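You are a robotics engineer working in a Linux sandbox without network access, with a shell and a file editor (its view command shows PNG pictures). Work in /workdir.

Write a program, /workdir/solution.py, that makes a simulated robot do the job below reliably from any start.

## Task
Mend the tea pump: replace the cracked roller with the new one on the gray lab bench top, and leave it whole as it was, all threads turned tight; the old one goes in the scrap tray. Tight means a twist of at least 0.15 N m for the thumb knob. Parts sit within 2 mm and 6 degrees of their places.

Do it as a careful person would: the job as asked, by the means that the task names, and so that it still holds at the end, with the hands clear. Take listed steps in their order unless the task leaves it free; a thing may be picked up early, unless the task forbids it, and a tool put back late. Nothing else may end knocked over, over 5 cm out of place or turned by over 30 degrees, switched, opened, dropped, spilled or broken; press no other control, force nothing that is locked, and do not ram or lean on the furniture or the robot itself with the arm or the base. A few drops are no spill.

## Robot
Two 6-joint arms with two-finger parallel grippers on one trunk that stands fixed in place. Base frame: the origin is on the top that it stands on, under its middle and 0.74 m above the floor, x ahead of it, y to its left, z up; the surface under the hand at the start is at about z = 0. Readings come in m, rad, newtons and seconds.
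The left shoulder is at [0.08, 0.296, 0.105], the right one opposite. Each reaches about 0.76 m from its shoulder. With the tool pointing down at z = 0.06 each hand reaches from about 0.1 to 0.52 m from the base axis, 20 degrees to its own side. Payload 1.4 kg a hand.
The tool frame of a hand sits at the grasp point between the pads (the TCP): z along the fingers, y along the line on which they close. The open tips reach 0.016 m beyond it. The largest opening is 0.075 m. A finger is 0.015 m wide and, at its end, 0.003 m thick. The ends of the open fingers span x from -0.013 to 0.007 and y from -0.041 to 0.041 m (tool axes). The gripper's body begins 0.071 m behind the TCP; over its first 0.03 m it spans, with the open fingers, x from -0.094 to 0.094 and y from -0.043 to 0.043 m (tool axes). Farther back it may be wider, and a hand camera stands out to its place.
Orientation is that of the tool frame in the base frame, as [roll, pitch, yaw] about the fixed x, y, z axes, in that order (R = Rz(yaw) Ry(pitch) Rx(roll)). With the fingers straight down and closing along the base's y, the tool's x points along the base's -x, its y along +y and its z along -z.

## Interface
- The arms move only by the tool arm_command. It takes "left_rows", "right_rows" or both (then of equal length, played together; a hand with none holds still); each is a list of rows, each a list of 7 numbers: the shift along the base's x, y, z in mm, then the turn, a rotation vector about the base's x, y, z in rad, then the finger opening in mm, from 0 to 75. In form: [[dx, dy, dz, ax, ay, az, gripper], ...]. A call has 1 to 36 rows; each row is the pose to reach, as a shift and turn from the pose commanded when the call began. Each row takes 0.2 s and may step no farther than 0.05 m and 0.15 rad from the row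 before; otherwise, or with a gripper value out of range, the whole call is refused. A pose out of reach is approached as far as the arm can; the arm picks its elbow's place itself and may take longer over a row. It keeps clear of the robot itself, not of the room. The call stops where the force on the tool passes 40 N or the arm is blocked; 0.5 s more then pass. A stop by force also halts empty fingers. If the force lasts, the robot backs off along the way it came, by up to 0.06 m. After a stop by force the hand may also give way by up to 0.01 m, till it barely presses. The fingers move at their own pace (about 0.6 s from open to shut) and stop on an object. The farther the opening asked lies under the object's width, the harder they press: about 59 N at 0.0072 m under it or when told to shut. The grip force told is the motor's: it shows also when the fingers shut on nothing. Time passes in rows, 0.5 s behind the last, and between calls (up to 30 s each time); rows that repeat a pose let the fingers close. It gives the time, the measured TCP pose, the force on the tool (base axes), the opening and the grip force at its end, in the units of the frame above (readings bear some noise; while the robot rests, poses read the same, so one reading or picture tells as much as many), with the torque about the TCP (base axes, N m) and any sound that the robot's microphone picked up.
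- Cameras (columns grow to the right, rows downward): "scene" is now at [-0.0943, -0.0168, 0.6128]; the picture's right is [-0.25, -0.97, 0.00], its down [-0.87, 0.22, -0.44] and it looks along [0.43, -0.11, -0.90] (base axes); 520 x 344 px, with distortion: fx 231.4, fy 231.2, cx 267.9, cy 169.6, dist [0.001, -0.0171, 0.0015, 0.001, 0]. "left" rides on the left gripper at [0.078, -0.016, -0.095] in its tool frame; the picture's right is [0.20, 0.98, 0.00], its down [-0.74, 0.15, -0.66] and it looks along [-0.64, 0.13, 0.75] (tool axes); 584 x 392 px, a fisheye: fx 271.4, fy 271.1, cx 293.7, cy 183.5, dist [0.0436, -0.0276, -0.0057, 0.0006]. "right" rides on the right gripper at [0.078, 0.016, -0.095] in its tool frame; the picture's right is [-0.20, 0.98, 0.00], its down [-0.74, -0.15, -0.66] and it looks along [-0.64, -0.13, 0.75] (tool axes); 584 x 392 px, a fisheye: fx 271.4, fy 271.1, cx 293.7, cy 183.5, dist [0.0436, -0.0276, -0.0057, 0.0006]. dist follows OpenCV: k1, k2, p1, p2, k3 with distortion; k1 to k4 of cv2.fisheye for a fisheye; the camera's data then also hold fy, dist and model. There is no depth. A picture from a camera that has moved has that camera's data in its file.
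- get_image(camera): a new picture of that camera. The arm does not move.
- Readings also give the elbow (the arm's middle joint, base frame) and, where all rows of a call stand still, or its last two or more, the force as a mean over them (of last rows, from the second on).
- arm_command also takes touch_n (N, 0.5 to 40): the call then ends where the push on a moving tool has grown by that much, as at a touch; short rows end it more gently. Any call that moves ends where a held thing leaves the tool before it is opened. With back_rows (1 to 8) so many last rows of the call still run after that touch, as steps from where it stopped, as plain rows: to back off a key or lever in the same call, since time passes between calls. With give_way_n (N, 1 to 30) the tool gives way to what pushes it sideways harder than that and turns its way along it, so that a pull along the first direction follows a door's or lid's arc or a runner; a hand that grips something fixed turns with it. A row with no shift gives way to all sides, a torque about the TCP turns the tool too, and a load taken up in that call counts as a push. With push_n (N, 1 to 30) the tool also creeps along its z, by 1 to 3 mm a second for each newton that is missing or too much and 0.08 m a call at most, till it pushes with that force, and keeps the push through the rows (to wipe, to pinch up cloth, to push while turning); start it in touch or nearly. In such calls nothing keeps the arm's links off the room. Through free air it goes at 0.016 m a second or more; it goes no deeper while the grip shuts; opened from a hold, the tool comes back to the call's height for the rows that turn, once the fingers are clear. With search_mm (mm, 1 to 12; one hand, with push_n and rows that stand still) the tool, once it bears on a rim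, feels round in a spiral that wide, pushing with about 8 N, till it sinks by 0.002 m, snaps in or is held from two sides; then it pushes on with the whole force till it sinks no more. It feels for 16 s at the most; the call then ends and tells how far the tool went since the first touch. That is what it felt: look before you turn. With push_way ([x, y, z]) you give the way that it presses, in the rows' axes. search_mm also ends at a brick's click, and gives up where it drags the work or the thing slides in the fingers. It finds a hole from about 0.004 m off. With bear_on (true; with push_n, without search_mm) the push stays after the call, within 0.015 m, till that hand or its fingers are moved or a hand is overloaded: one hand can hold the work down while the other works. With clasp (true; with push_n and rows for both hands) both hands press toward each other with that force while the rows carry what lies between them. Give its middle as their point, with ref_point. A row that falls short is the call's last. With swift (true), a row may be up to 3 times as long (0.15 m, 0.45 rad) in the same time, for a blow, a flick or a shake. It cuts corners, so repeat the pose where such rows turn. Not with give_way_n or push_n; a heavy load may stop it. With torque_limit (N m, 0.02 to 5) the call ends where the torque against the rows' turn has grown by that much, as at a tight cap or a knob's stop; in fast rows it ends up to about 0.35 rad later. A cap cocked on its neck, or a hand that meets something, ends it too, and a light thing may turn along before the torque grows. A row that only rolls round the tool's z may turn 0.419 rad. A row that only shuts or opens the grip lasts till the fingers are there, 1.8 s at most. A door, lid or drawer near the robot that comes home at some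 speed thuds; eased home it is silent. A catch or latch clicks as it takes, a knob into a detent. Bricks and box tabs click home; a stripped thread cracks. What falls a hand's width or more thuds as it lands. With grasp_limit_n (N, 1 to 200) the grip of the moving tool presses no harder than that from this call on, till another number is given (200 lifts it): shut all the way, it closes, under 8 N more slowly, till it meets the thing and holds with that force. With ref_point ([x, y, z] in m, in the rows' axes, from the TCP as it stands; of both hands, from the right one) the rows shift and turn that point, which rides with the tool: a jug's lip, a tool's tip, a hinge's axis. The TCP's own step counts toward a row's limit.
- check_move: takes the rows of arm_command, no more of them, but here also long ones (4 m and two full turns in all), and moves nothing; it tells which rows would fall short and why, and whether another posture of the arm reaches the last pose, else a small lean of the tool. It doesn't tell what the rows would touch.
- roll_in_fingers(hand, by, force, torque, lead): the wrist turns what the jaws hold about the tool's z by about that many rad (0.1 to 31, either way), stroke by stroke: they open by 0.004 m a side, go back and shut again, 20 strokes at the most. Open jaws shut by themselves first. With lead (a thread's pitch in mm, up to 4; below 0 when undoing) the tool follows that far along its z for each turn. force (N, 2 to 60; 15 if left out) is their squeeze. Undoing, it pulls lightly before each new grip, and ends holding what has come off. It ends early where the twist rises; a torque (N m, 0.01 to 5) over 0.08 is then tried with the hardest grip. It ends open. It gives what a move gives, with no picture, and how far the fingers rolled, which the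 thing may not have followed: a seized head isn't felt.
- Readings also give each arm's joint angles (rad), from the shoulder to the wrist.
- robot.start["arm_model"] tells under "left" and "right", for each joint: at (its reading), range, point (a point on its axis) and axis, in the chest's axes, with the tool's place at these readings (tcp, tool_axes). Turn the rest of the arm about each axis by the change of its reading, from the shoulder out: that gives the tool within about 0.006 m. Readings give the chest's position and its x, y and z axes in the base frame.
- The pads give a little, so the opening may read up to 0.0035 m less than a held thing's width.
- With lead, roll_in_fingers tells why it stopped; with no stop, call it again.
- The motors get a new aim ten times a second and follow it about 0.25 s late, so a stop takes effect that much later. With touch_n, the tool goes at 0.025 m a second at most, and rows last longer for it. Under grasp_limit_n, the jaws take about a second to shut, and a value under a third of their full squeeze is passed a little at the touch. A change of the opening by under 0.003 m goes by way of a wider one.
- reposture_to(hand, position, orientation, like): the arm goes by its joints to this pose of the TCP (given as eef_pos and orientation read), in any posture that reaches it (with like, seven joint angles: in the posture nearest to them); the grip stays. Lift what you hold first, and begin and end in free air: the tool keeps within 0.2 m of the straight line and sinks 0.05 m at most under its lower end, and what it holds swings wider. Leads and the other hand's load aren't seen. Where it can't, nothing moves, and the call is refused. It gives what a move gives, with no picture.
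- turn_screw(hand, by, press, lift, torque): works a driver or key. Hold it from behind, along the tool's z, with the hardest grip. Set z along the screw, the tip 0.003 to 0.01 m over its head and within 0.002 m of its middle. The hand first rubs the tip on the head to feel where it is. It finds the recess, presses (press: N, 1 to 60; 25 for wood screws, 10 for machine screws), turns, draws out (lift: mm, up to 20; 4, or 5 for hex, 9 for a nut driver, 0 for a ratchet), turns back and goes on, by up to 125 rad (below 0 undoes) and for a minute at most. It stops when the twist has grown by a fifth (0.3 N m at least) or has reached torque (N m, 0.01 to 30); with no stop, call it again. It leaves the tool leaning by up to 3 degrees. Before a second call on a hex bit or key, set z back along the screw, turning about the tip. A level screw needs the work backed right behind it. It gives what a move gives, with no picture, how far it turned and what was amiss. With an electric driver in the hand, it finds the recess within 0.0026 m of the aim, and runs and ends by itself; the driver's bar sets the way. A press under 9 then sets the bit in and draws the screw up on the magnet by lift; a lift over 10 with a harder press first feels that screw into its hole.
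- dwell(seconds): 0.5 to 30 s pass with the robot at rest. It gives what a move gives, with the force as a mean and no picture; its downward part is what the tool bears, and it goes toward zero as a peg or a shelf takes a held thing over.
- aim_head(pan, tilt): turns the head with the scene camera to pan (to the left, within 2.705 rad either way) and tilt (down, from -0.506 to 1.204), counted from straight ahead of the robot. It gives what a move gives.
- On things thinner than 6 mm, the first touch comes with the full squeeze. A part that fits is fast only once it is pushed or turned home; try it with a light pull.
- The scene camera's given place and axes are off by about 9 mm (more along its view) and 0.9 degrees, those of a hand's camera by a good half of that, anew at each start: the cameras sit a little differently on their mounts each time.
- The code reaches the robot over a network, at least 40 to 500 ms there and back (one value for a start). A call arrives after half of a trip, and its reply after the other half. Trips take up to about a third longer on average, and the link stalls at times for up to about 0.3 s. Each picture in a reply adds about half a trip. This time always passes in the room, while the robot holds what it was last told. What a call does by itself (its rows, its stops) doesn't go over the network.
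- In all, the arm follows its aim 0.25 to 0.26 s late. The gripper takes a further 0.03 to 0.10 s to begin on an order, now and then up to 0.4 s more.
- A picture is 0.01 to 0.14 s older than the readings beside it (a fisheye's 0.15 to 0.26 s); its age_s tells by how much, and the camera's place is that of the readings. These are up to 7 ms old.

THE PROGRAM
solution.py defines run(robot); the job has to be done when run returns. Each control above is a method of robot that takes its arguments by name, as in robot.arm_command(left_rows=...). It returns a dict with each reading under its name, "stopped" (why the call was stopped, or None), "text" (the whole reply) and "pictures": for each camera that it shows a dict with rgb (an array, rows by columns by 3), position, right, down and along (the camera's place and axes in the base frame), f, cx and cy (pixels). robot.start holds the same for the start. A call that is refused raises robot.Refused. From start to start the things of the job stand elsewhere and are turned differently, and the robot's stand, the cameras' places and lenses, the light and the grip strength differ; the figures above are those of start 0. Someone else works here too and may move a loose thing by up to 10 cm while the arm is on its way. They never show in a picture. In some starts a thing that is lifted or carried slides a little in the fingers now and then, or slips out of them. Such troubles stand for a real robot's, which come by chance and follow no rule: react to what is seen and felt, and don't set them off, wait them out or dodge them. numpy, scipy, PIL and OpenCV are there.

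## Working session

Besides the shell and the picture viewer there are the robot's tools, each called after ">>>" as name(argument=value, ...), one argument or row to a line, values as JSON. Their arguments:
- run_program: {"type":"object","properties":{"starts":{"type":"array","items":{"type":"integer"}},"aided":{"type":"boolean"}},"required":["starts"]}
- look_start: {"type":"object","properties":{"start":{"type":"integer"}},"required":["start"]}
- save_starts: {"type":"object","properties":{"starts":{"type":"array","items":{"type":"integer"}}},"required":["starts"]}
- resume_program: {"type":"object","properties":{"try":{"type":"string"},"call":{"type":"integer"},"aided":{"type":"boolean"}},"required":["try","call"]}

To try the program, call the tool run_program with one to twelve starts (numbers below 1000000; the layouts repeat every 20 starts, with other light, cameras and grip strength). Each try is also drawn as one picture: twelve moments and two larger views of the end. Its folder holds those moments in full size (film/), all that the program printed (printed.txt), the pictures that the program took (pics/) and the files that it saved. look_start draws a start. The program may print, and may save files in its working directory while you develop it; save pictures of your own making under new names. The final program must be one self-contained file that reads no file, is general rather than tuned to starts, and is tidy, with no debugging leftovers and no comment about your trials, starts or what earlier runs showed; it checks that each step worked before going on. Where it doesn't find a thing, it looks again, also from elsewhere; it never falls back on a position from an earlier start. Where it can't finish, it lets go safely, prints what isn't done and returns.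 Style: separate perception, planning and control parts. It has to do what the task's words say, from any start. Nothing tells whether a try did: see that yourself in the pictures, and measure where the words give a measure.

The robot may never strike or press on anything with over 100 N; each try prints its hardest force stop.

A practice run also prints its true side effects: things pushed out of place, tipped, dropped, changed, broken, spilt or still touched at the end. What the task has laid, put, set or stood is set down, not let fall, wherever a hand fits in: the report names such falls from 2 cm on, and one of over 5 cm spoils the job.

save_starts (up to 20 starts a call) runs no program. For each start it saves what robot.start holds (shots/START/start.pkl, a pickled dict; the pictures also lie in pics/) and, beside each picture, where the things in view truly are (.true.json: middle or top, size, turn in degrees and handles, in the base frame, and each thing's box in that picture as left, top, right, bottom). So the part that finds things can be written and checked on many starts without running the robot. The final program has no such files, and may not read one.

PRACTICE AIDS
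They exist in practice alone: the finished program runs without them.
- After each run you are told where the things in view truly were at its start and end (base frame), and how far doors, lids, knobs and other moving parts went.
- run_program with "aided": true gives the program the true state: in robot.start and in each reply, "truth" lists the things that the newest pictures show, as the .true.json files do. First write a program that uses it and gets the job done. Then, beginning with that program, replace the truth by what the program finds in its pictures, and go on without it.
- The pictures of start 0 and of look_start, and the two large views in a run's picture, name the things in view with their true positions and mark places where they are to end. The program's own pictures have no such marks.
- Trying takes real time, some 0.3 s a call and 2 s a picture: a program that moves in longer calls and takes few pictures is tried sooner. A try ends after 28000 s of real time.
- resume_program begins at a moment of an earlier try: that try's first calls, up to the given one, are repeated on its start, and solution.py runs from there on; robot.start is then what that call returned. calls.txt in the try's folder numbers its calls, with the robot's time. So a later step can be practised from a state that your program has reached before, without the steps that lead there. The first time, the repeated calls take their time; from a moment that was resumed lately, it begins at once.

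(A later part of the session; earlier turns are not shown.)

>>> run_program(
  starts=[212,213,214,215,216,217,218,219,220,221,222,229],
)

```text
start 212: the program ran to its end; ended at 933 s after 375 calls; force stops 0; side effects: none; picture: runs/034_start212/film.png
truly, at the start (base frame, m): roller middle [0.066, -0.065, 0.012], turned -85.0 degrees; rotor disc middle [0.185, -0.075, 0.093], turned -90.0 degrees; bearing bridge middle [0.185, -0.075, 0.112], turned -90.0 degrees; thumb knob middle [0.185, -0.019, 0.123], turned -90.0 degrees; thumb knob middle [0.185, -0.131, 0.123], turned -90.0 degrees; cracked roller middle [0.166, -0.075, 0.077], turned -90.0 degrees; scrap tray top [0.168, -0.233, 0.004], turned -89.0 degrees; sample cup middle [0.335, -0.383, 0.049], turned -90.0 degrees; sample cup middle [0.335, -0.458, 0.049], turned -90.0 degrees; cup lid middle [0.23, -0.377, 0.007], turned -90.0 degrees; leaflet middle [0.457, 0.074, 0.133], turned -103.0 degrees; sample cup middle [0.335, -0.533, 0.049], turned -90.0 degrees; scrap tray middle [0.168, -0.233, 0.013], turned -89.0 degrees; cup lid middle [0.143, -0.377, 0.007], turned -90.0 degrees; leaflet middle [0.529, -0.595, 0.133], turned -90.0 degrees; sample cup middle [0.335, -0.608, 0.049], turned -90.0 degrees
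truly, at the end (base frame, m): roller middle [0.166, -0.075, 0.077], turned 65.0 degrees; roller middle [0.194, -0.091, 0.077], turned -90.0 degrees; roller middle [0.194, -0.058, 0.077], turned -90.0 degrees; rotor disc middle [0.185, -0.075, 0.093], turned -90.0 degrees; bearing bridge middle [0.185, -0.075, 0.112], turned -90.0 degrees; shaft collar middle [0.185, -0.075, 0.102], turned -87.0 degrees; thumb knob middle [0.185, -0.019, 0.123], turned -180.0 degrees; thumb knob middle [0.185, -0.131, 0.123], turned -68.0 degrees; cracked roller middle [0.168, -0.233, 0.016], turned 104.0 degrees; scrap tray top [0.168, -0.234, 0.004], turned -89.0 degrees; sample cup middle [0.335, -0.383, 0.049], turned -90.0 degrees; cup lid middle [0.23, -0.377, 0.007], turned -90.0 degrees; scrap tray middle [0.168, -0.234, 0.013], turned -89.0 degrees; cup lid middle [0.143, -0.377, 0.007], turned -90.0 degrees; sample cup middle [0.335, -0.458, 0.049], turned -90.0 degrees; sample cup middle [0.335, -0.533, 0.049], turned -90.0 degrees
The pump is mended.

start 213: the program ran to its end; ended at 1119 s after 438 calls; force stops 0; side effects: none; picture: runs/034_start213/film.png
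truly, at the start (base frame, m): roller middle [0.159, 0.051, 0.012], turned -124.0 degrees; rotor disc middle [0.285, 0.075, 0.093], turned -90.0 degrees; bearing bridge middle [0.285, 0.075, 0.112], turned -90.0 degrees; thumb knob middle [0.285, 0.131, 0.123], turned -90.0 degrees; thumb knob middle [0.285, 0.019, 0.123], turned -90.0 degrees; cracked roller middle [0.266, 0.075, 0.077], turned -90.0 degrees; scrap tray top [0.289, -0.097, 0.004], turned -62.0 degrees; sample cup middle [0.435, -0.308, 0.049], turned -90.0 degrees; sample cup middle [0.435, -0.233, 0.049], turned -90.0 degrees; sample cup middle [0.435, -0.383, 0.049], turned -90.0 degrees; cup lid middle [0.33, -0.227, 0.007], turned -90.0 degrees; sample cup middle [0.435, -0.458, 0.049], turned -90.0 degrees; cup lid middle [0.243, -0.227, 0.007], turned -90.0 degrees; tasting board middle [0.285, -0.445, 0.016], turned -90.0 degrees; scrap tray middle [0.289, -0.097, 0.013], turned -62.0 degrees; leaflet middle [0.557, 0.084, 0.133], turned -88.0 degrees
truly, at the end (base frame, m): roller middle [0.266, 0.075, 0.077], turned -49.0 degrees; roller middle [0.295, 0.058, 0.077], turned -90.0 degrees; roller middle [0.295, 0.091, 0.077], turned -90.0 degrees; rotor disc middle [0.285, 0.075, 0.093], turned -91.0 degrees; bearing bridge middle [0.284, 0.075, 0.112], turned 90.0 degrees; thumb knob middle [0.134, 0.067, 0.012], turned -6.0 degrees; thumb knob middle [0.285, 0.019, 0.123], turned -51.0 degrees; cracked roller middle [0.288, -0.096, 0.016], turned -45.0 degrees; scrap tray top [0.289, -0.097, 0.004], turned -62.0 degrees; cup lid middle [0.243, -0.227, 0.007], turned -90.0 degrees; cup lid middle [0.33, -0.227, 0.007], turned -90.0 degrees; sample cup middle [0.435, -0.308, 0.049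], turned -90.0 degrees; sample cup middle [0.435, -0.233, 0.049], turned -90.0 degrees; tasting board middle [0.285, -0.445, 0.016], turned -90.0 degrees; sample cup middle [0.435, -0.383, 0.049], turned -90.0 degrees; scrap tray middle [0.289, -0.097, 0.013], turned -62.0 degrees
Setback: the bridge left the fingers.
Setback: the thumb knob is not where it was.
Setback: the thumb knob is not where it was.
Setback: the thumb knob is not where it was.
Setback: the thumb knob is not where it was.
Setback: the thumb knob is not where it was.
Not done: fitting the thumb knob.

start 214: the program ran to its end; ended at 989 s after 384 calls; force stops 0; side effects: none; picture: runs/034_start214/film.png
truly, at the start (base frame, m): roller middle [0.257, 0.162, 0.012], turned -12.0 degrees; rotor disc middle [0.285, -0.025, 0.093], turned -90.0 degrees; bearing bridge middle [0.285, -0.025, 0.112], turned -90.0 degrees; thumb knob middle [0.285, 0.031, 0.123], turned -90.0 degrees; thumb knob middle [0.285, -0.081, 0.123], turned -90.0 degrees; cracked roller middle [0.266, -0.025, 0.077], turned -90.0 degrees; scrap tray top [0.297, -0.218, 0.004], turned -93.0 degrees; sample cup middle [0.435, -0.333, 0.049], turned -90.0 degrees; cup lid middle [0.33, -0.327, 0.007], turned -90.0 degrees; sample cup middle [0.435, -0.408, 0.049], turned -90.0 degrees; scrap tray middle [0.297, -0.218, 0.013], turned -93.0 degrees; cup lid middle [0.243, -0.327, 0.007], turned -90.0 degrees; sample cup middle [0.435, -0.483, 0.049], turned -90.0 degrees; leaflet middle [0.56, 0.106, 0.133], turned -87.0 degrees; sample cup middle [0.435, -0.558, 0.049], turned -90.0 degrees; tasting board middle [0.285, -0.545, 0.016], turned -90.0 degrees
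truly, at the end (base frame, m): roller middle [0.266, -0.025, 0.077], turned -38.0 degrees; roller middle [0.295, -0.041, 0.077], turned -90.0 degrees; roller middle [0.294, -0.009, 0.077], turned -91.0 degrees; rotor disc middle [0.285, -0.025, 0.093], turned -90.0 degrees; bearing bridge middle [0.286, -0.025, 0.112], turned -90.0 degrees; shaft collar middle [0.285, -0.025, 0.102], turned 90.0 degrees; thumb knob middle [0.285, 0.031, 0.123], turned -18.0 degrees; thumb knob middle [0.285, -0.081, 0.123], turned -58.0 degrees; cracked roller middle [0.297, -0.218, 0.016], turned -75.0 degrees; scrap tray top [0.297, -0.218, 0.004], turned -93.0 degrees; cup lid middle [0.243, -0.327, 0.007], turned -90.0 degrees; cup lid middle [0.33, -0.327, 0.007], turned -90.0 degrees; scrap tray middle [0.297, -0.218, 0.013], turned -93.0 degrees; sample cup middle [0.435, -0.333, 0.049], turned -90.0 degrees; sample cup middle [0.435, -0.408, 0.049], turned -90.0 degrees; sample cup middle [0.435, -0.483, 0.049], turned -90.0 degrees
The pump is mended.

start 215: the program ran to its end; ended at 911 s after 360 calls; force stops 0; side effects: none; picture: runs/034_start215/film.png
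truly, at the start (base frame, m): roller middle [0.176, -0.001, 0.012], turned 44.0 degrees; roller middle [0.294, 0.091, 0.077], turned -90.0 degrees; rotor disc middle [0.285, 0.075, 0.093], turned -90.0 degrees; bearing bridge middle [0.285, 0.075, 0.112], turned -90.0 degrees; thumb knob middle [0.285, 0.131, 0.123], turned -90.0 degrees; thumb knob middle [0.285, 0.019, 0.123], turned -90.0 degrees; cracked roller middle [0.266, 0.075, 0.077], turned -90.0 degrees; scrap tray top [0.297, -0.104, 0.004], turned 62.0 degrees; sample cup middle [0.435, -0.308, 0.049], turned -90.0 degrees; sample cup middle [0.435, -0.233, 0.049], turned -90.0 degrees; sample cup middle [0.435, -0.383, 0.049], turned -90.0 degrees; cup lid middle [0.33, -0.227, 0.007], turned -90.0 degrees; sample cup middle [0.435, -0.458, 0.049], turned -90.0 degrees; cup lid middle [0.243, -0.227, 0.007], turned -90.0 degrees; tasting board middle [0.285, -0.445, 0.016], turned -90.0 degrees; scrap tray middle [0.297, -0.104, 0.013], turned 62.0 degrees
truly, at the end (base frame, m): roller middle [0.266, 0.075, 0.077], turned -31.0 degrees; rotor disc middle [0.285, 0.075, 0.093], turned -90.0 degrees; bearing bridge middle [0.284, 0.075, 0.112], turned -90.0 degrees; thumb knob middle [0.285, 0.131, 0.123], turned -65.0 degrees; thumb knob middle [0.285, 0.019, 0.123], turned -47.0 degrees; cracked roller middle [0.297, -0.103, 0.016], turned -45.0 degrees; scrap tray top [0.297, -0.104, 0.004], turned 62.0 degrees; cup lid middle [0.243, -0.227, 0.007], turned -90.0 degrees; cup lid middle [0.33, -0.227, 0.007], turned -90.0 degrees; sample cup middle [0.435, -0.308, 0.049], turned -90.0 degrees; tasting board middle [0.285, -0.445, 0.016], turned -90.0 degrees; sample cup middle [0.435, -0.233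, 0.049], turned -90.0 degrees; sample cup middle [0.435, -0.383, 0.049], turned -90.0 degrees; scrap tray middle [0.297, -0.104, 0.013], turned 62.0 degrees; sample cup middle [0.435, -0.458, 0.049], turned -90.0 degrees; leaflet middle [0.53, 0.19, 0.133], turned -77.0 degrees
The pump is mended.

start 216: the program ran to its end; ended at 1047 s after 380 calls; force stops 0; side effects: none; picture: runs/034_start216/film.png
truly, at the start (base frame, m): roller middle [0.431, 0.157, 0.012], turned -76.0 degrees; rotor disc middle [0.285, 0.075, 0.093], turned -90.0 degrees; bearing bridge middle [0.285, 0.075, 0.112], turned -90.0 degrees; thumb knob middle [0.285, 0.131, 0.123], turned -90.0 degrees; thumb knob middle [0.285, 0.019, 0.123], turned -90.0 degrees; cracked roller middle [0.266, 0.075, 0.077], turned -90.0 degrees; scrap tray top [0.286, -0.071, 0.004], turned -88.0 degrees; sample cup middle [0.435, -0.308, 0.049], turned -90.0 degrees; sample cup middle [0.435, -0.233, 0.049], turned -90.0 degrees; sample cup middle [0.435, -0.383, 0.049], turned -90.0 degrees; cup lid middle [0.33, -0.227, 0.007], turned -90.0 degrees; sample cup middle [0.435, -0.458, 0.049], turned -90.0 degrees; cup lid middle [0.243, -0.227, 0.007], turned -90.0 degrees; tasting board middle [0.285, -0.445, 0.016], turned -90.0 degrees; leaflet middle [0.596, 0.153, 0.133], turned -98.0 degrees; leaflet middle [0.629, -0.445, 0.133], turned -90.0 degrees
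truly, at the end (base frame, m): roller middle [0.266, 0.075, 0.077], turned -63.0 degrees; roller middle [0.295, 0.059, 0.077], turned -90.0 degrees; rotor disc middle [0.285, 0.075, 0.093], turned -90.0 degrees; bearing bridge middle [0.286, 0.074, 0.112], turned -90.0 degrees; thumb knob middle [0.285, 0.131, 0.123], turned -58.0 degrees; thumb knob middle [0.285, 0.019, 0.123], turned -26.0 degrees; cracked roller middle [0.286, -0.072, 0.016], turned -105.0 degrees; scrap tray top [0.286, -0.071, 0.004], turned -88.0 degrees; cup lid middle [0.243, -0.227, 0.007], turned -90.0 degrees; cup lid middle [0.33, -0.227, 0.007], turned -90.0 degrees; sample cup middle [0.435, -0.308, 0.049], turned -90.0 degrees; sample cup middle [0.435, -0.233, 0.049], turned -90.0 degrees; tasting board middle [0.285, -0.445, 0.016], turned -90.0 degrees; sample cup middle [0.435, -0.383, 0.049], turned -90.0 degrees; sample cup middle [0.435, -0.458, 0.049], turned -90.0 degrees; scrap tray middle [0.286, -0.071, 0.013], turned -88.0 degrees
The pump is mended.

start 217: the program ran to its end; ended at 1029 s after 375 calls; force stops 0; side effects: none; picture: runs/034_start217/film.png
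truly, at the start (base frame, m): roller middle [0.137, 0.209, 0.012], turned -82.0 degrees; rotor disc middle [0.285, 0.075, 0.093], turned -90.0 degrees; bearing bridge middle [0.285, 0.075, 0.112], turned -90.0 degrees; thumb knob middle [0.285, 0.131, 0.123], turned -90.0 degrees; thumb knob middle [0.285, 0.019, 0.123], turned -90.0 degrees; cracked roller middle [0.266, 0.075, 0.077], turned -90.0 degrees; scrap tray top [0.205, -0.083, 0.004], turned -113.0 degrees; sample cup middle [0.435, -0.308, 0.049], turned -90.0 degrees; sample cup middle [0.435, -0.233, 0.049], turned -90.0 degrees; sample cup middle [0.435, -0.383, 0.049], turned -90.0 degrees; cup lid middle [0.33, -0.227, 0.007], turned -90.0 degrees; sample cup middle [0.435, -0.458, 0.049], turned -90.0 degrees; cup lid middle [0.243, -0.227, 0.007], turned -90.0 degrees; tasting board middle [0.285, -0.445, 0.016], turned -90.0 degrees; leaflet middle [0.629, -0.445, 0.133], turned -90.0 degrees; reusable straw middle [0.445, -0.558, 0.055], turned -90.0 degrees
truly, at the end (base frame, m): roller middle [0.266, 0.075, 0.077], turned -98.0 degrees; roller middle [0.294, 0.058, 0.077], turned -90.0 degrees; roller middle [0.294, 0.092, 0.077], turned -90.0 degrees; rotor disc middle [0.285, 0.075, 0.093], turned -90.0 degrees; bearing bridge middle [0.285, 0.075, 0.112], turned -90.0 degrees; thumb knob middle [0.285, 0.131, 0.123], turned -68.0 degrees; thumb knob middle [0.285, 0.019, 0.123], turned -72.0 degrees; cracked roller middle [0.205, -0.082, 0.016], turned 90.0 degrees; scrap tray top [0.205, -0.083, 0.004], turned -113.0 degrees; cup lid middle [0.243, -0.227, 0.007], turned -90.0 degrees; cup lid middle [0.33, -0.227, 0.007], turned -90.0 degrees; tasting board middle [0.285, -0.445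, 0.016], turned -90.0 degrees; sample cup middle [0.435, -0.308, 0.049], turned -90.0 degrees; sample cup middle [0.435, -0.233, 0.049], turned -90.0 degrees; sample cup middle [0.435, -0.383, 0.049], turned -90.0 degrees; scrap tray middle [0.205, -0.083, 0.013], turned -113.0 degrees
The pump is mended.

start 218: the program ran to its end; ended at 1055 s after 381 calls; force stops 0; side effects: none; picture: runs/034_start218/film.png
truly, at the start (base frame, m): roller middle [0.28, 0.106, 0.012], turned -137.0 degrees; rotor disc middle [0.285, -0.025, 0.093], turned -90.0 degrees; bearing bridge middle [0.285, -0.025, 0.112], turned -90.0 degrees; thumb knob middle [0.285, 0.031, 0.123], turned -90.0 degrees; thumb knob middle [0.285, -0.081, 0.123], turned -90.0 degrees; cracked roller middle [0.266, -0.025, 0.077], turned -90.0 degrees; scrap tray top [0.284, -0.174, 0.004], turned -113.0 degrees; sample cup middle [0.435, -0.333, 0.049], turned -90.0 degrees; cup lid middle [0.33, -0.327, 0.007], turned -90.0 degrees; sample cup middle [0.435, -0.408, 0.049], turned -90.0 degrees; cup lid middle [0.243, -0.327, 0.007], turned -90.0 degrees; scrap tray middle [0.284, -0.174, 0.013], turned -113.0 degrees; sample cup middle [0.435, -0.483, 0.049], turned -90.0 degrees; sample cup middle [0.435, -0.558, 0.049], turned -90.0 degrees; tasting board middle [0.285, -0.545, 0.016], turned -90.0 degrees; leaflet middle [0.579, -0.054, 0.133], turned -99.0 degrees
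truly, at the end (base frame, m): roller middle [0.266, -0.025, 0.077], turned -137.0 degrees; roller middle [0.294, -0.042, 0.077], turned -90.0 degrees; roller middle [0.295, -0.009, 0.077], turned -90.0 degrees; rotor disc middle [0.285, -0.025, 0.093], turned -89.0 degrees; bearing bridge middle [0.286, -0.025, 0.112], turned -90.0 degrees; shaft collar middle [0.285, -0.025, 0.102], turned 154.0 degrees; thumb knob middle [0.285, 0.031, 0.123], turned -46.0 degrees; thumb knob middle [0.285, -0.081, 0.123], turned -40.0 degrees; cracked roller middle [0.284, -0.173, 0.016], turned 136.0 degrees; scrap tray top [0.284, -0.174, 0.004], turned -113.0 degrees; cup lid middle [0.243, -0.327, 0.007], turned -90.0 degrees; cup lid middle [0.33, -0.327, 0.007], turned -90.0 degrees; scrap tray middle [0.284, -0.174, 0.013], turned -113.0 degrees; sample cup middle [0.435, -0.333, 0.049], turned -90.0 degrees; sample cup middle [0.435, -0.408, 0.049], turned -90.0 degrees; sample cup middle [0.435, -0.483, 0.049], turned -90.0 degrees
The pump is mended.

start 219: the program ran to its end; ended at 966 s after 364 calls; force stops 0; side effects: none; picture: runs/034_start219/film.png
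truly, at the start (base frame, m): roller middle [0.156, 0.099, 0.012], turned -159.0 degrees; rotor disc middle [0.285, 0.075, 0.093], turned -90.0 degrees; bearing bridge middle [0.285, 0.075, 0.112], turned -90.0 degrees; thumb knob middle [0.285, 0.131, 0.123], turned -90.0 degrees; thumb knob middle [0.285, 0.019, 0.123], turned -90.0 degrees; cracked roller middle [0.266, 0.075, 0.077], turned -90.0 degrees; scrap tray top [0.224, -0.09, 0.004], turned 59.0 degrees; sample cup middle [0.435, -0.308, 0.049], turned -90.0 degrees; sample cup middle [0.435, -0.233, 0.049], turned -90.0 degrees; sample cup middle [0.435, -0.383, 0.049], turned -90.0 degrees; cup lid middle [0.33, -0.227, 0.007], turned -90.0 degrees; sample cup middle [0.435, -0.458, 0.049], turned -90.0 degrees; cup lid middle [0.243, -0.227, 0.007], turned -90.0 degrees; tasting board middle [0.285, -0.445, 0.016], turned -90.0 degrees; leaflet middle [0.629, -0.445, 0.133], turned -90.0 degrees; reusable straw middle [0.445, -0.558, 0.055], turned -90.0 degrees
truly, at the end (base frame, m): roller middle [0.266, 0.075, 0.077], turned 126.0 degrees; roller middle [0.294, 0.059, 0.077], turned -90.0 degrees; roller middle [0.294, 0.092, 0.077], turned -91.0 degrees; rotor disc middle [0.285, 0.075, 0.093], turned -90.0 degrees; bearing bridge middle [0.285, 0.075, 0.112], turned -90.0 degrees; thumb knob middle [0.285, 0.131, 0.123], turned -58.0 degrees; thumb knob middle [0.285, 0.019, 0.123], turned -35.0 degrees; cracked roller middle [0.225, -0.09, 0.016], turned 90.0 degrees; scrap tray top [0.224, -0.09, 0.004], turned 59.0 degrees; cup lid middle [0.243, -0.227, 0.007], turned -90.0 degrees; cup lid middle [0.33, -0.227, 0.007], turned -90.0 degrees; tasting board middle [0.285, -0.445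, 0.016], turned -90.0 degrees; sample cup middle [0.435, -0.308, 0.049], turned -90.0 degrees; sample cup middle [0.435, -0.233, 0.049], turned -90.0 degrees; sample cup middle [0.435, -0.383, 0.049], turned -90.0 degrees; scrap tray middle [0.224, -0.09, 0.013], turned 59.0 degrees
The pump is mended.

start 220: the program ran to its end; ended at 949 s after 374 calls; force stops 0; side effects: none; picture: runs/034_start220/film.png
truly, at the start (base frame, m): roller middle [0.278, 0.053, 0.012], turned 44.0 degrees; rotor disc middle [0.285, -0.075, 0.093], turned -90.0 degrees; bearing bridge middle [0.285, -0.075, 0.112], turned -90.0 degrees; thumb knob middle [0.285, -0.019, 0.123], turned -90.0 degrees; thumb knob middle [0.285, -0.131, 0.123], turned -90.0 degrees; scrap tray top [0.22, -0.221, 0.004], turned -118.0 degrees; sample cup middle [0.435, -0.383, 0.049], turned -90.0 degrees; cup lid middle [0.33, -0.377, 0.007], turned -90.0 degrees; sample cup middle [0.435, -0.458, 0.049], turned -90.0 degrees; leaflet middle [0.478, 0.043, 0.133], turned -91.0 degrees; cup lid middle [0.243, -0.377, 0.007], turned -90.0 degrees; scrap tray middle [0.22, -0.221, 0.013], turned -118.0 degrees; sample cup middle [0.435, -0.533, 0.049], turned -90.0 degrees; sample cup middle [0.435, -0.608, 0.049], turned -90.0 degrees; tasting board middle [0.285, -0.595, 0.016], turned -90.0 degrees; leaflet middle [0.629, -0.595, 0.133], turned -90.0 degrees
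truly, at the end (base frame, m): roller middle [0.266, -0.075, 0.077], turned 59.0 degrees; roller middle [0.295, -0.091, 0.077], turned -90.0 degrees; rotor disc middle [0.285, -0.075, 0.093], turned -90.0 degrees; bearing bridge middle [0.285, -0.076, 0.112], turned -90.0 degrees; shaft collar middle [0.285, -0.075, 0.102], turned -88.0 degrees; thumb knob middle [0.285, -0.019, 0.123], turned 6.0 degrees; thumb knob middle [0.285, -0.131, 0.123], turned -90.0 degrees; cracked roller middle [0.22, -0.221, 0.016], turned -89.0 degrees; scrap tray top [0.22, -0.221, 0.004], turned -118.0 degrees; cup lid middle [0.243, -0.377, 0.007], turned -90.0 degrees; scrap tray middle [0.22, -0.221, 0.013], turned -118.0 degrees; cup lid middle [0.33, -0.377, 0.007], turned -90.0 degrees; sample cup middle [0.435, -0.383, 0.049], turned -90.0 degrees; sample cup middle [0.435, -0.458, 0.049], turned -90.0 degrees; sample cup middle [0.435, -0.533, 0.049], turned -90.0 degrees; tasting board middle [0.285, -0.595, 0.016], turned -90.0 degrees
Setback: the rotor disc is not where it was.
The pump is mended.

start 221: the program ran to its end; ended at 928 s after 378 calls; force stops 0; side effects: none; picture: runs/034_start221/film.png
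truly, at the start (base frame, m): roller middle [0.107, 0.081, 0.012], turned -138.0 degrees; roller middle [0.294, -0.141, 0.077], turned -90.0 degrees; rotor disc middle [0.285, -0.125, 0.093], turned -90.0 degrees; bearing bridge middle [0.285, -0.125, 0.112], turned -90.0 degrees; thumb knob middle [0.285, -0.069, 0.123], turned -90.0 degrees; thumb knob middle [0.285, -0.181, 0.123], turned -90.0 degrees; cracked roller middle [0.266, -0.125, 0.077], turned -90.0 degrees; scrap tray top [0.319, 0.044, 0.004], turned -108.0 degrees; sample cup middle [0.435, -0.433, 0.049], turned -90.0 degrees; cup lid middle [0.33, -0.427, 0.007], turned -90.0 degrees; sample cup middle [0.435, -0.508, 0.049], turned -90.0 degrees; cup lid middle [0.243, -0.427, 0.007], turned -90.0 degrees; scrap tray middle [0.319, 0.044, 0.013], turned -108.0 degrees; sample cup middle [0.435, -0.583, 0.049], turned -90.0 degrees; leaflet middle [0.567, -0.038, 0.133], turned -95.0 degrees; sample cup middle [0.435, -0.658, 0.049], turned -90.0 degrees
truly, at the end (base frame, m): roller middle [0.266, -0.125, 0.077], turned -124.0 degrees; roller middle [0.295, -0.141, 0.077], turned -90.0 degrees; rotor disc middle [0.285, -0.125, 0.093], turned -89.0 degrees; bearing bridge middle [0.284, -0.126, 0.112], turned -90.0 degrees; shaft collar middle [0.285, -0.125, 0.102], turned -91.0 degrees; thumb knob middle [0.285, -0.069, 0.123], turned -33.0 degrees; thumb knob middle [0.285, -0.181, 0.123], turned -63.0 degrees; cracked roller middle [0.321, 0.042, 0.016], turned 75.0 degrees; scrap tray top [0.319, 0.044, 0.004], turned -108.0 degrees; cup lid middle [0.243, -0.427, 0.007], turned -90.0 degrees; cup lid middle [0.33, -0.427, 0.007], turned -90.0 degrees; sample cup middle [0.435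, -0.433, 0.049], turned -90.0 degrees; sample cup middle [0.435, -0.508, 0.049], turned -90.0 degrees; scrap tray middle [0.319, 0.044, 0.013], turned -108.0 degrees; sample cup middle [0.435, -0.583, 0.049], turned -90.0 degrees; tasting board middle [0.285, -0.645, 0.016], turned -90.0 degrees
The pump is mended.

start 222: the program ran to its end; ended at 948 s after 365 calls; force stops 0; side effects: none; picture: runs/034_start222/film.png
truly, at the start (base frame, m): roller middle [0.297, -0.102, 0.012], turned 107.0 degrees; rotor disc middle [0.185, -0.125, 0.093], turned -90.0 degrees; bearing bridge middle [0.185, -0.125, 0.112], turned -90.0 degrees; thumb knob middle [0.185, -0.069, 0.123], turned -90.0 degrees; thumb knob middle [0.185, -0.181, 0.123], turned -90.0 degrees; cracked roller middle [0.166, -0.125, 0.077], turned -90.0 degrees; scrap tray top [0.231, -0.276, 0.004], turned -81.0 degrees; sample cup middle [0.335, -0.433, 0.049], turned -90.0 degrees; scrap tray middle [0.231, -0.276, 0.013], turned -81.0 degrees; sample cup middle [0.335, -0.508, 0.049], turned -90.0 degrees; cup lid middle [0.23, -0.427, 0.007], turned -90.0 degrees; leaflet middle [0.465, -0.007, 0.133], turned -79.0 degrees; sample cup middle [0.335, -0.583, 0.049], turned -90.0 degrees; cup lid middle [0.143, -0.427, 0.007], turned -90.0 degrees; leaflet middle [0.529, -0.645, 0.133], turned -90.0 degrees; sample cup middle [0.335, -0.658, 0.049], turned -90.0 degrees
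truly, at the end (base frame, m): roller middle [0.166, -0.125, 0.077], turned -44.0 degrees; roller middle [0.194, -0.108, 0.077], turned -90.0 degrees; rotor disc middle [0.185, -0.125, 0.093], turned -90.0 degrees; bearing bridge middle [0.185, -0.126, 0.112], turned -90.0 degrees; thumb knob middle [0.185, -0.069, 0.123], turned -51.0 degrees; thumb knob middle [0.185, -0.181, 0.123], turned -46.0 degrees; cracked roller middle [0.232, -0.275, 0.016], turned -163.0 degrees; scrap tray top [0.231, -0.276, 0.004], turned -81.0 degrees; scrap tray middle [0.231, -0.276, 0.013], turned -81.0 degrees; sample cup middle [0.335, -0.433, 0.049], turned -90.0 degrees; cup lid middle [0.23, -0.427, 0.007], turned -90.0 degrees; cup lid middle [0.143, -0.427, 0.007], turned -90.0 degrees; sample cup middle [0.335, -0.508, 0.049], turned -90.0 degrees; sample cup middle [0.335, -0.583, 0.049], turned -90.0 degrees; leaflet middle [0.465, -0.007, 0.133], turned -79.0 degrees; tasting board middle [0.185, -0.645, 0.016], turned -90.0 degrees
The pump is mended.

start 229: the program ran to its end; ended at 1093 s after 387 calls; force stops 0; side effects: none; picture: runs/034_start229/film.png
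truly, at the start (base frame, m): roller middle [0.296, 0.1, 0.012], turned -9.0 degrees; rotor disc middle [0.285, -0.025, 0.093], turned -90.0 degrees; bearing bridge middle [0.285, -0.025, 0.112], turned -90.0 degrees; thumb knob middle [0.285, 0.031, 0.123], turned -90.0 degrees; thumb knob middle [0.285, -0.081, 0.123], turned -90.0 degrees; cracked roller middle [0.266, -0.025, 0.077], turned -90.0 degrees; scrap tray top [0.263, -0.17, 0.004], turned -101.0 degrees; sample cup middle [0.435, -0.333, 0.049], turned -90.0 degrees; cup lid middle [0.33, -0.327, 0.007], turned -90.0 degrees; sample cup middle [0.435, -0.408, 0.049], turned -90.0 degrees; cup lid middle [0.243, -0.327, 0.007], turned -90.0 degrees; sample cup middle [0.435, -0.483, 0.049], turned -90.0 degrees; scrap tray middle [0.263, -0.17, 0.013], turned -101.0 degrees; leaflet middle [0.51, 0.026, 0.133], turned -82.0 degrees; sample cup middle [0.435, -0.558, 0.049], turned -90.0 degrees; tasting board middle [0.285, -0.545, 0.016], turned -90.0 degrees
truly, at the end (base frame, m): roller middle [0.266, -0.025, 0.077], turned -160.0 degrees; roller middle [0.294, -0.042, 0.077], turned -90.0 degrees; rotor disc middle [0.285, -0.025, 0.093], turned -90.0 degrees; bearing bridge middle [0.286, -0.025, 0.112], turned -90.0 degrees; shaft collar middle [0.285, -0.025, 0.102], turned -94.0 degrees; thumb knob middle [0.285, 0.031, 0.123], turned -53.0 degrees; thumb knob middle [0.285, -0.081, 0.123], turned -58.0 degrees; cracked roller middle [0.264, -0.169, 0.016], turned 168.0 degrees; scrap tray top [0.263, -0.17, 0.004], turned -101.0 degrees; cup lid middle [0.243, -0.327, 0.007], turned -90.0 degrees; cup lid middle [0.33, -0.327, 0.007], turned -90.0 degrees; scrap tray middle [0.263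, -0.17, 0.013], turned -101.0 degrees; sample cup middle [0.435, -0.333, 0.049], turned -90.0 degrees; sample cup middle [0.435, -0.408, 0.049], turned -90.0 degrees; sample cup middle [0.435, -0.483, 0.049], turned -90.0 degrees; tasting board middle [0.285, -0.545, 0.016], turned -90.0 degrees
The pump is mended.
```

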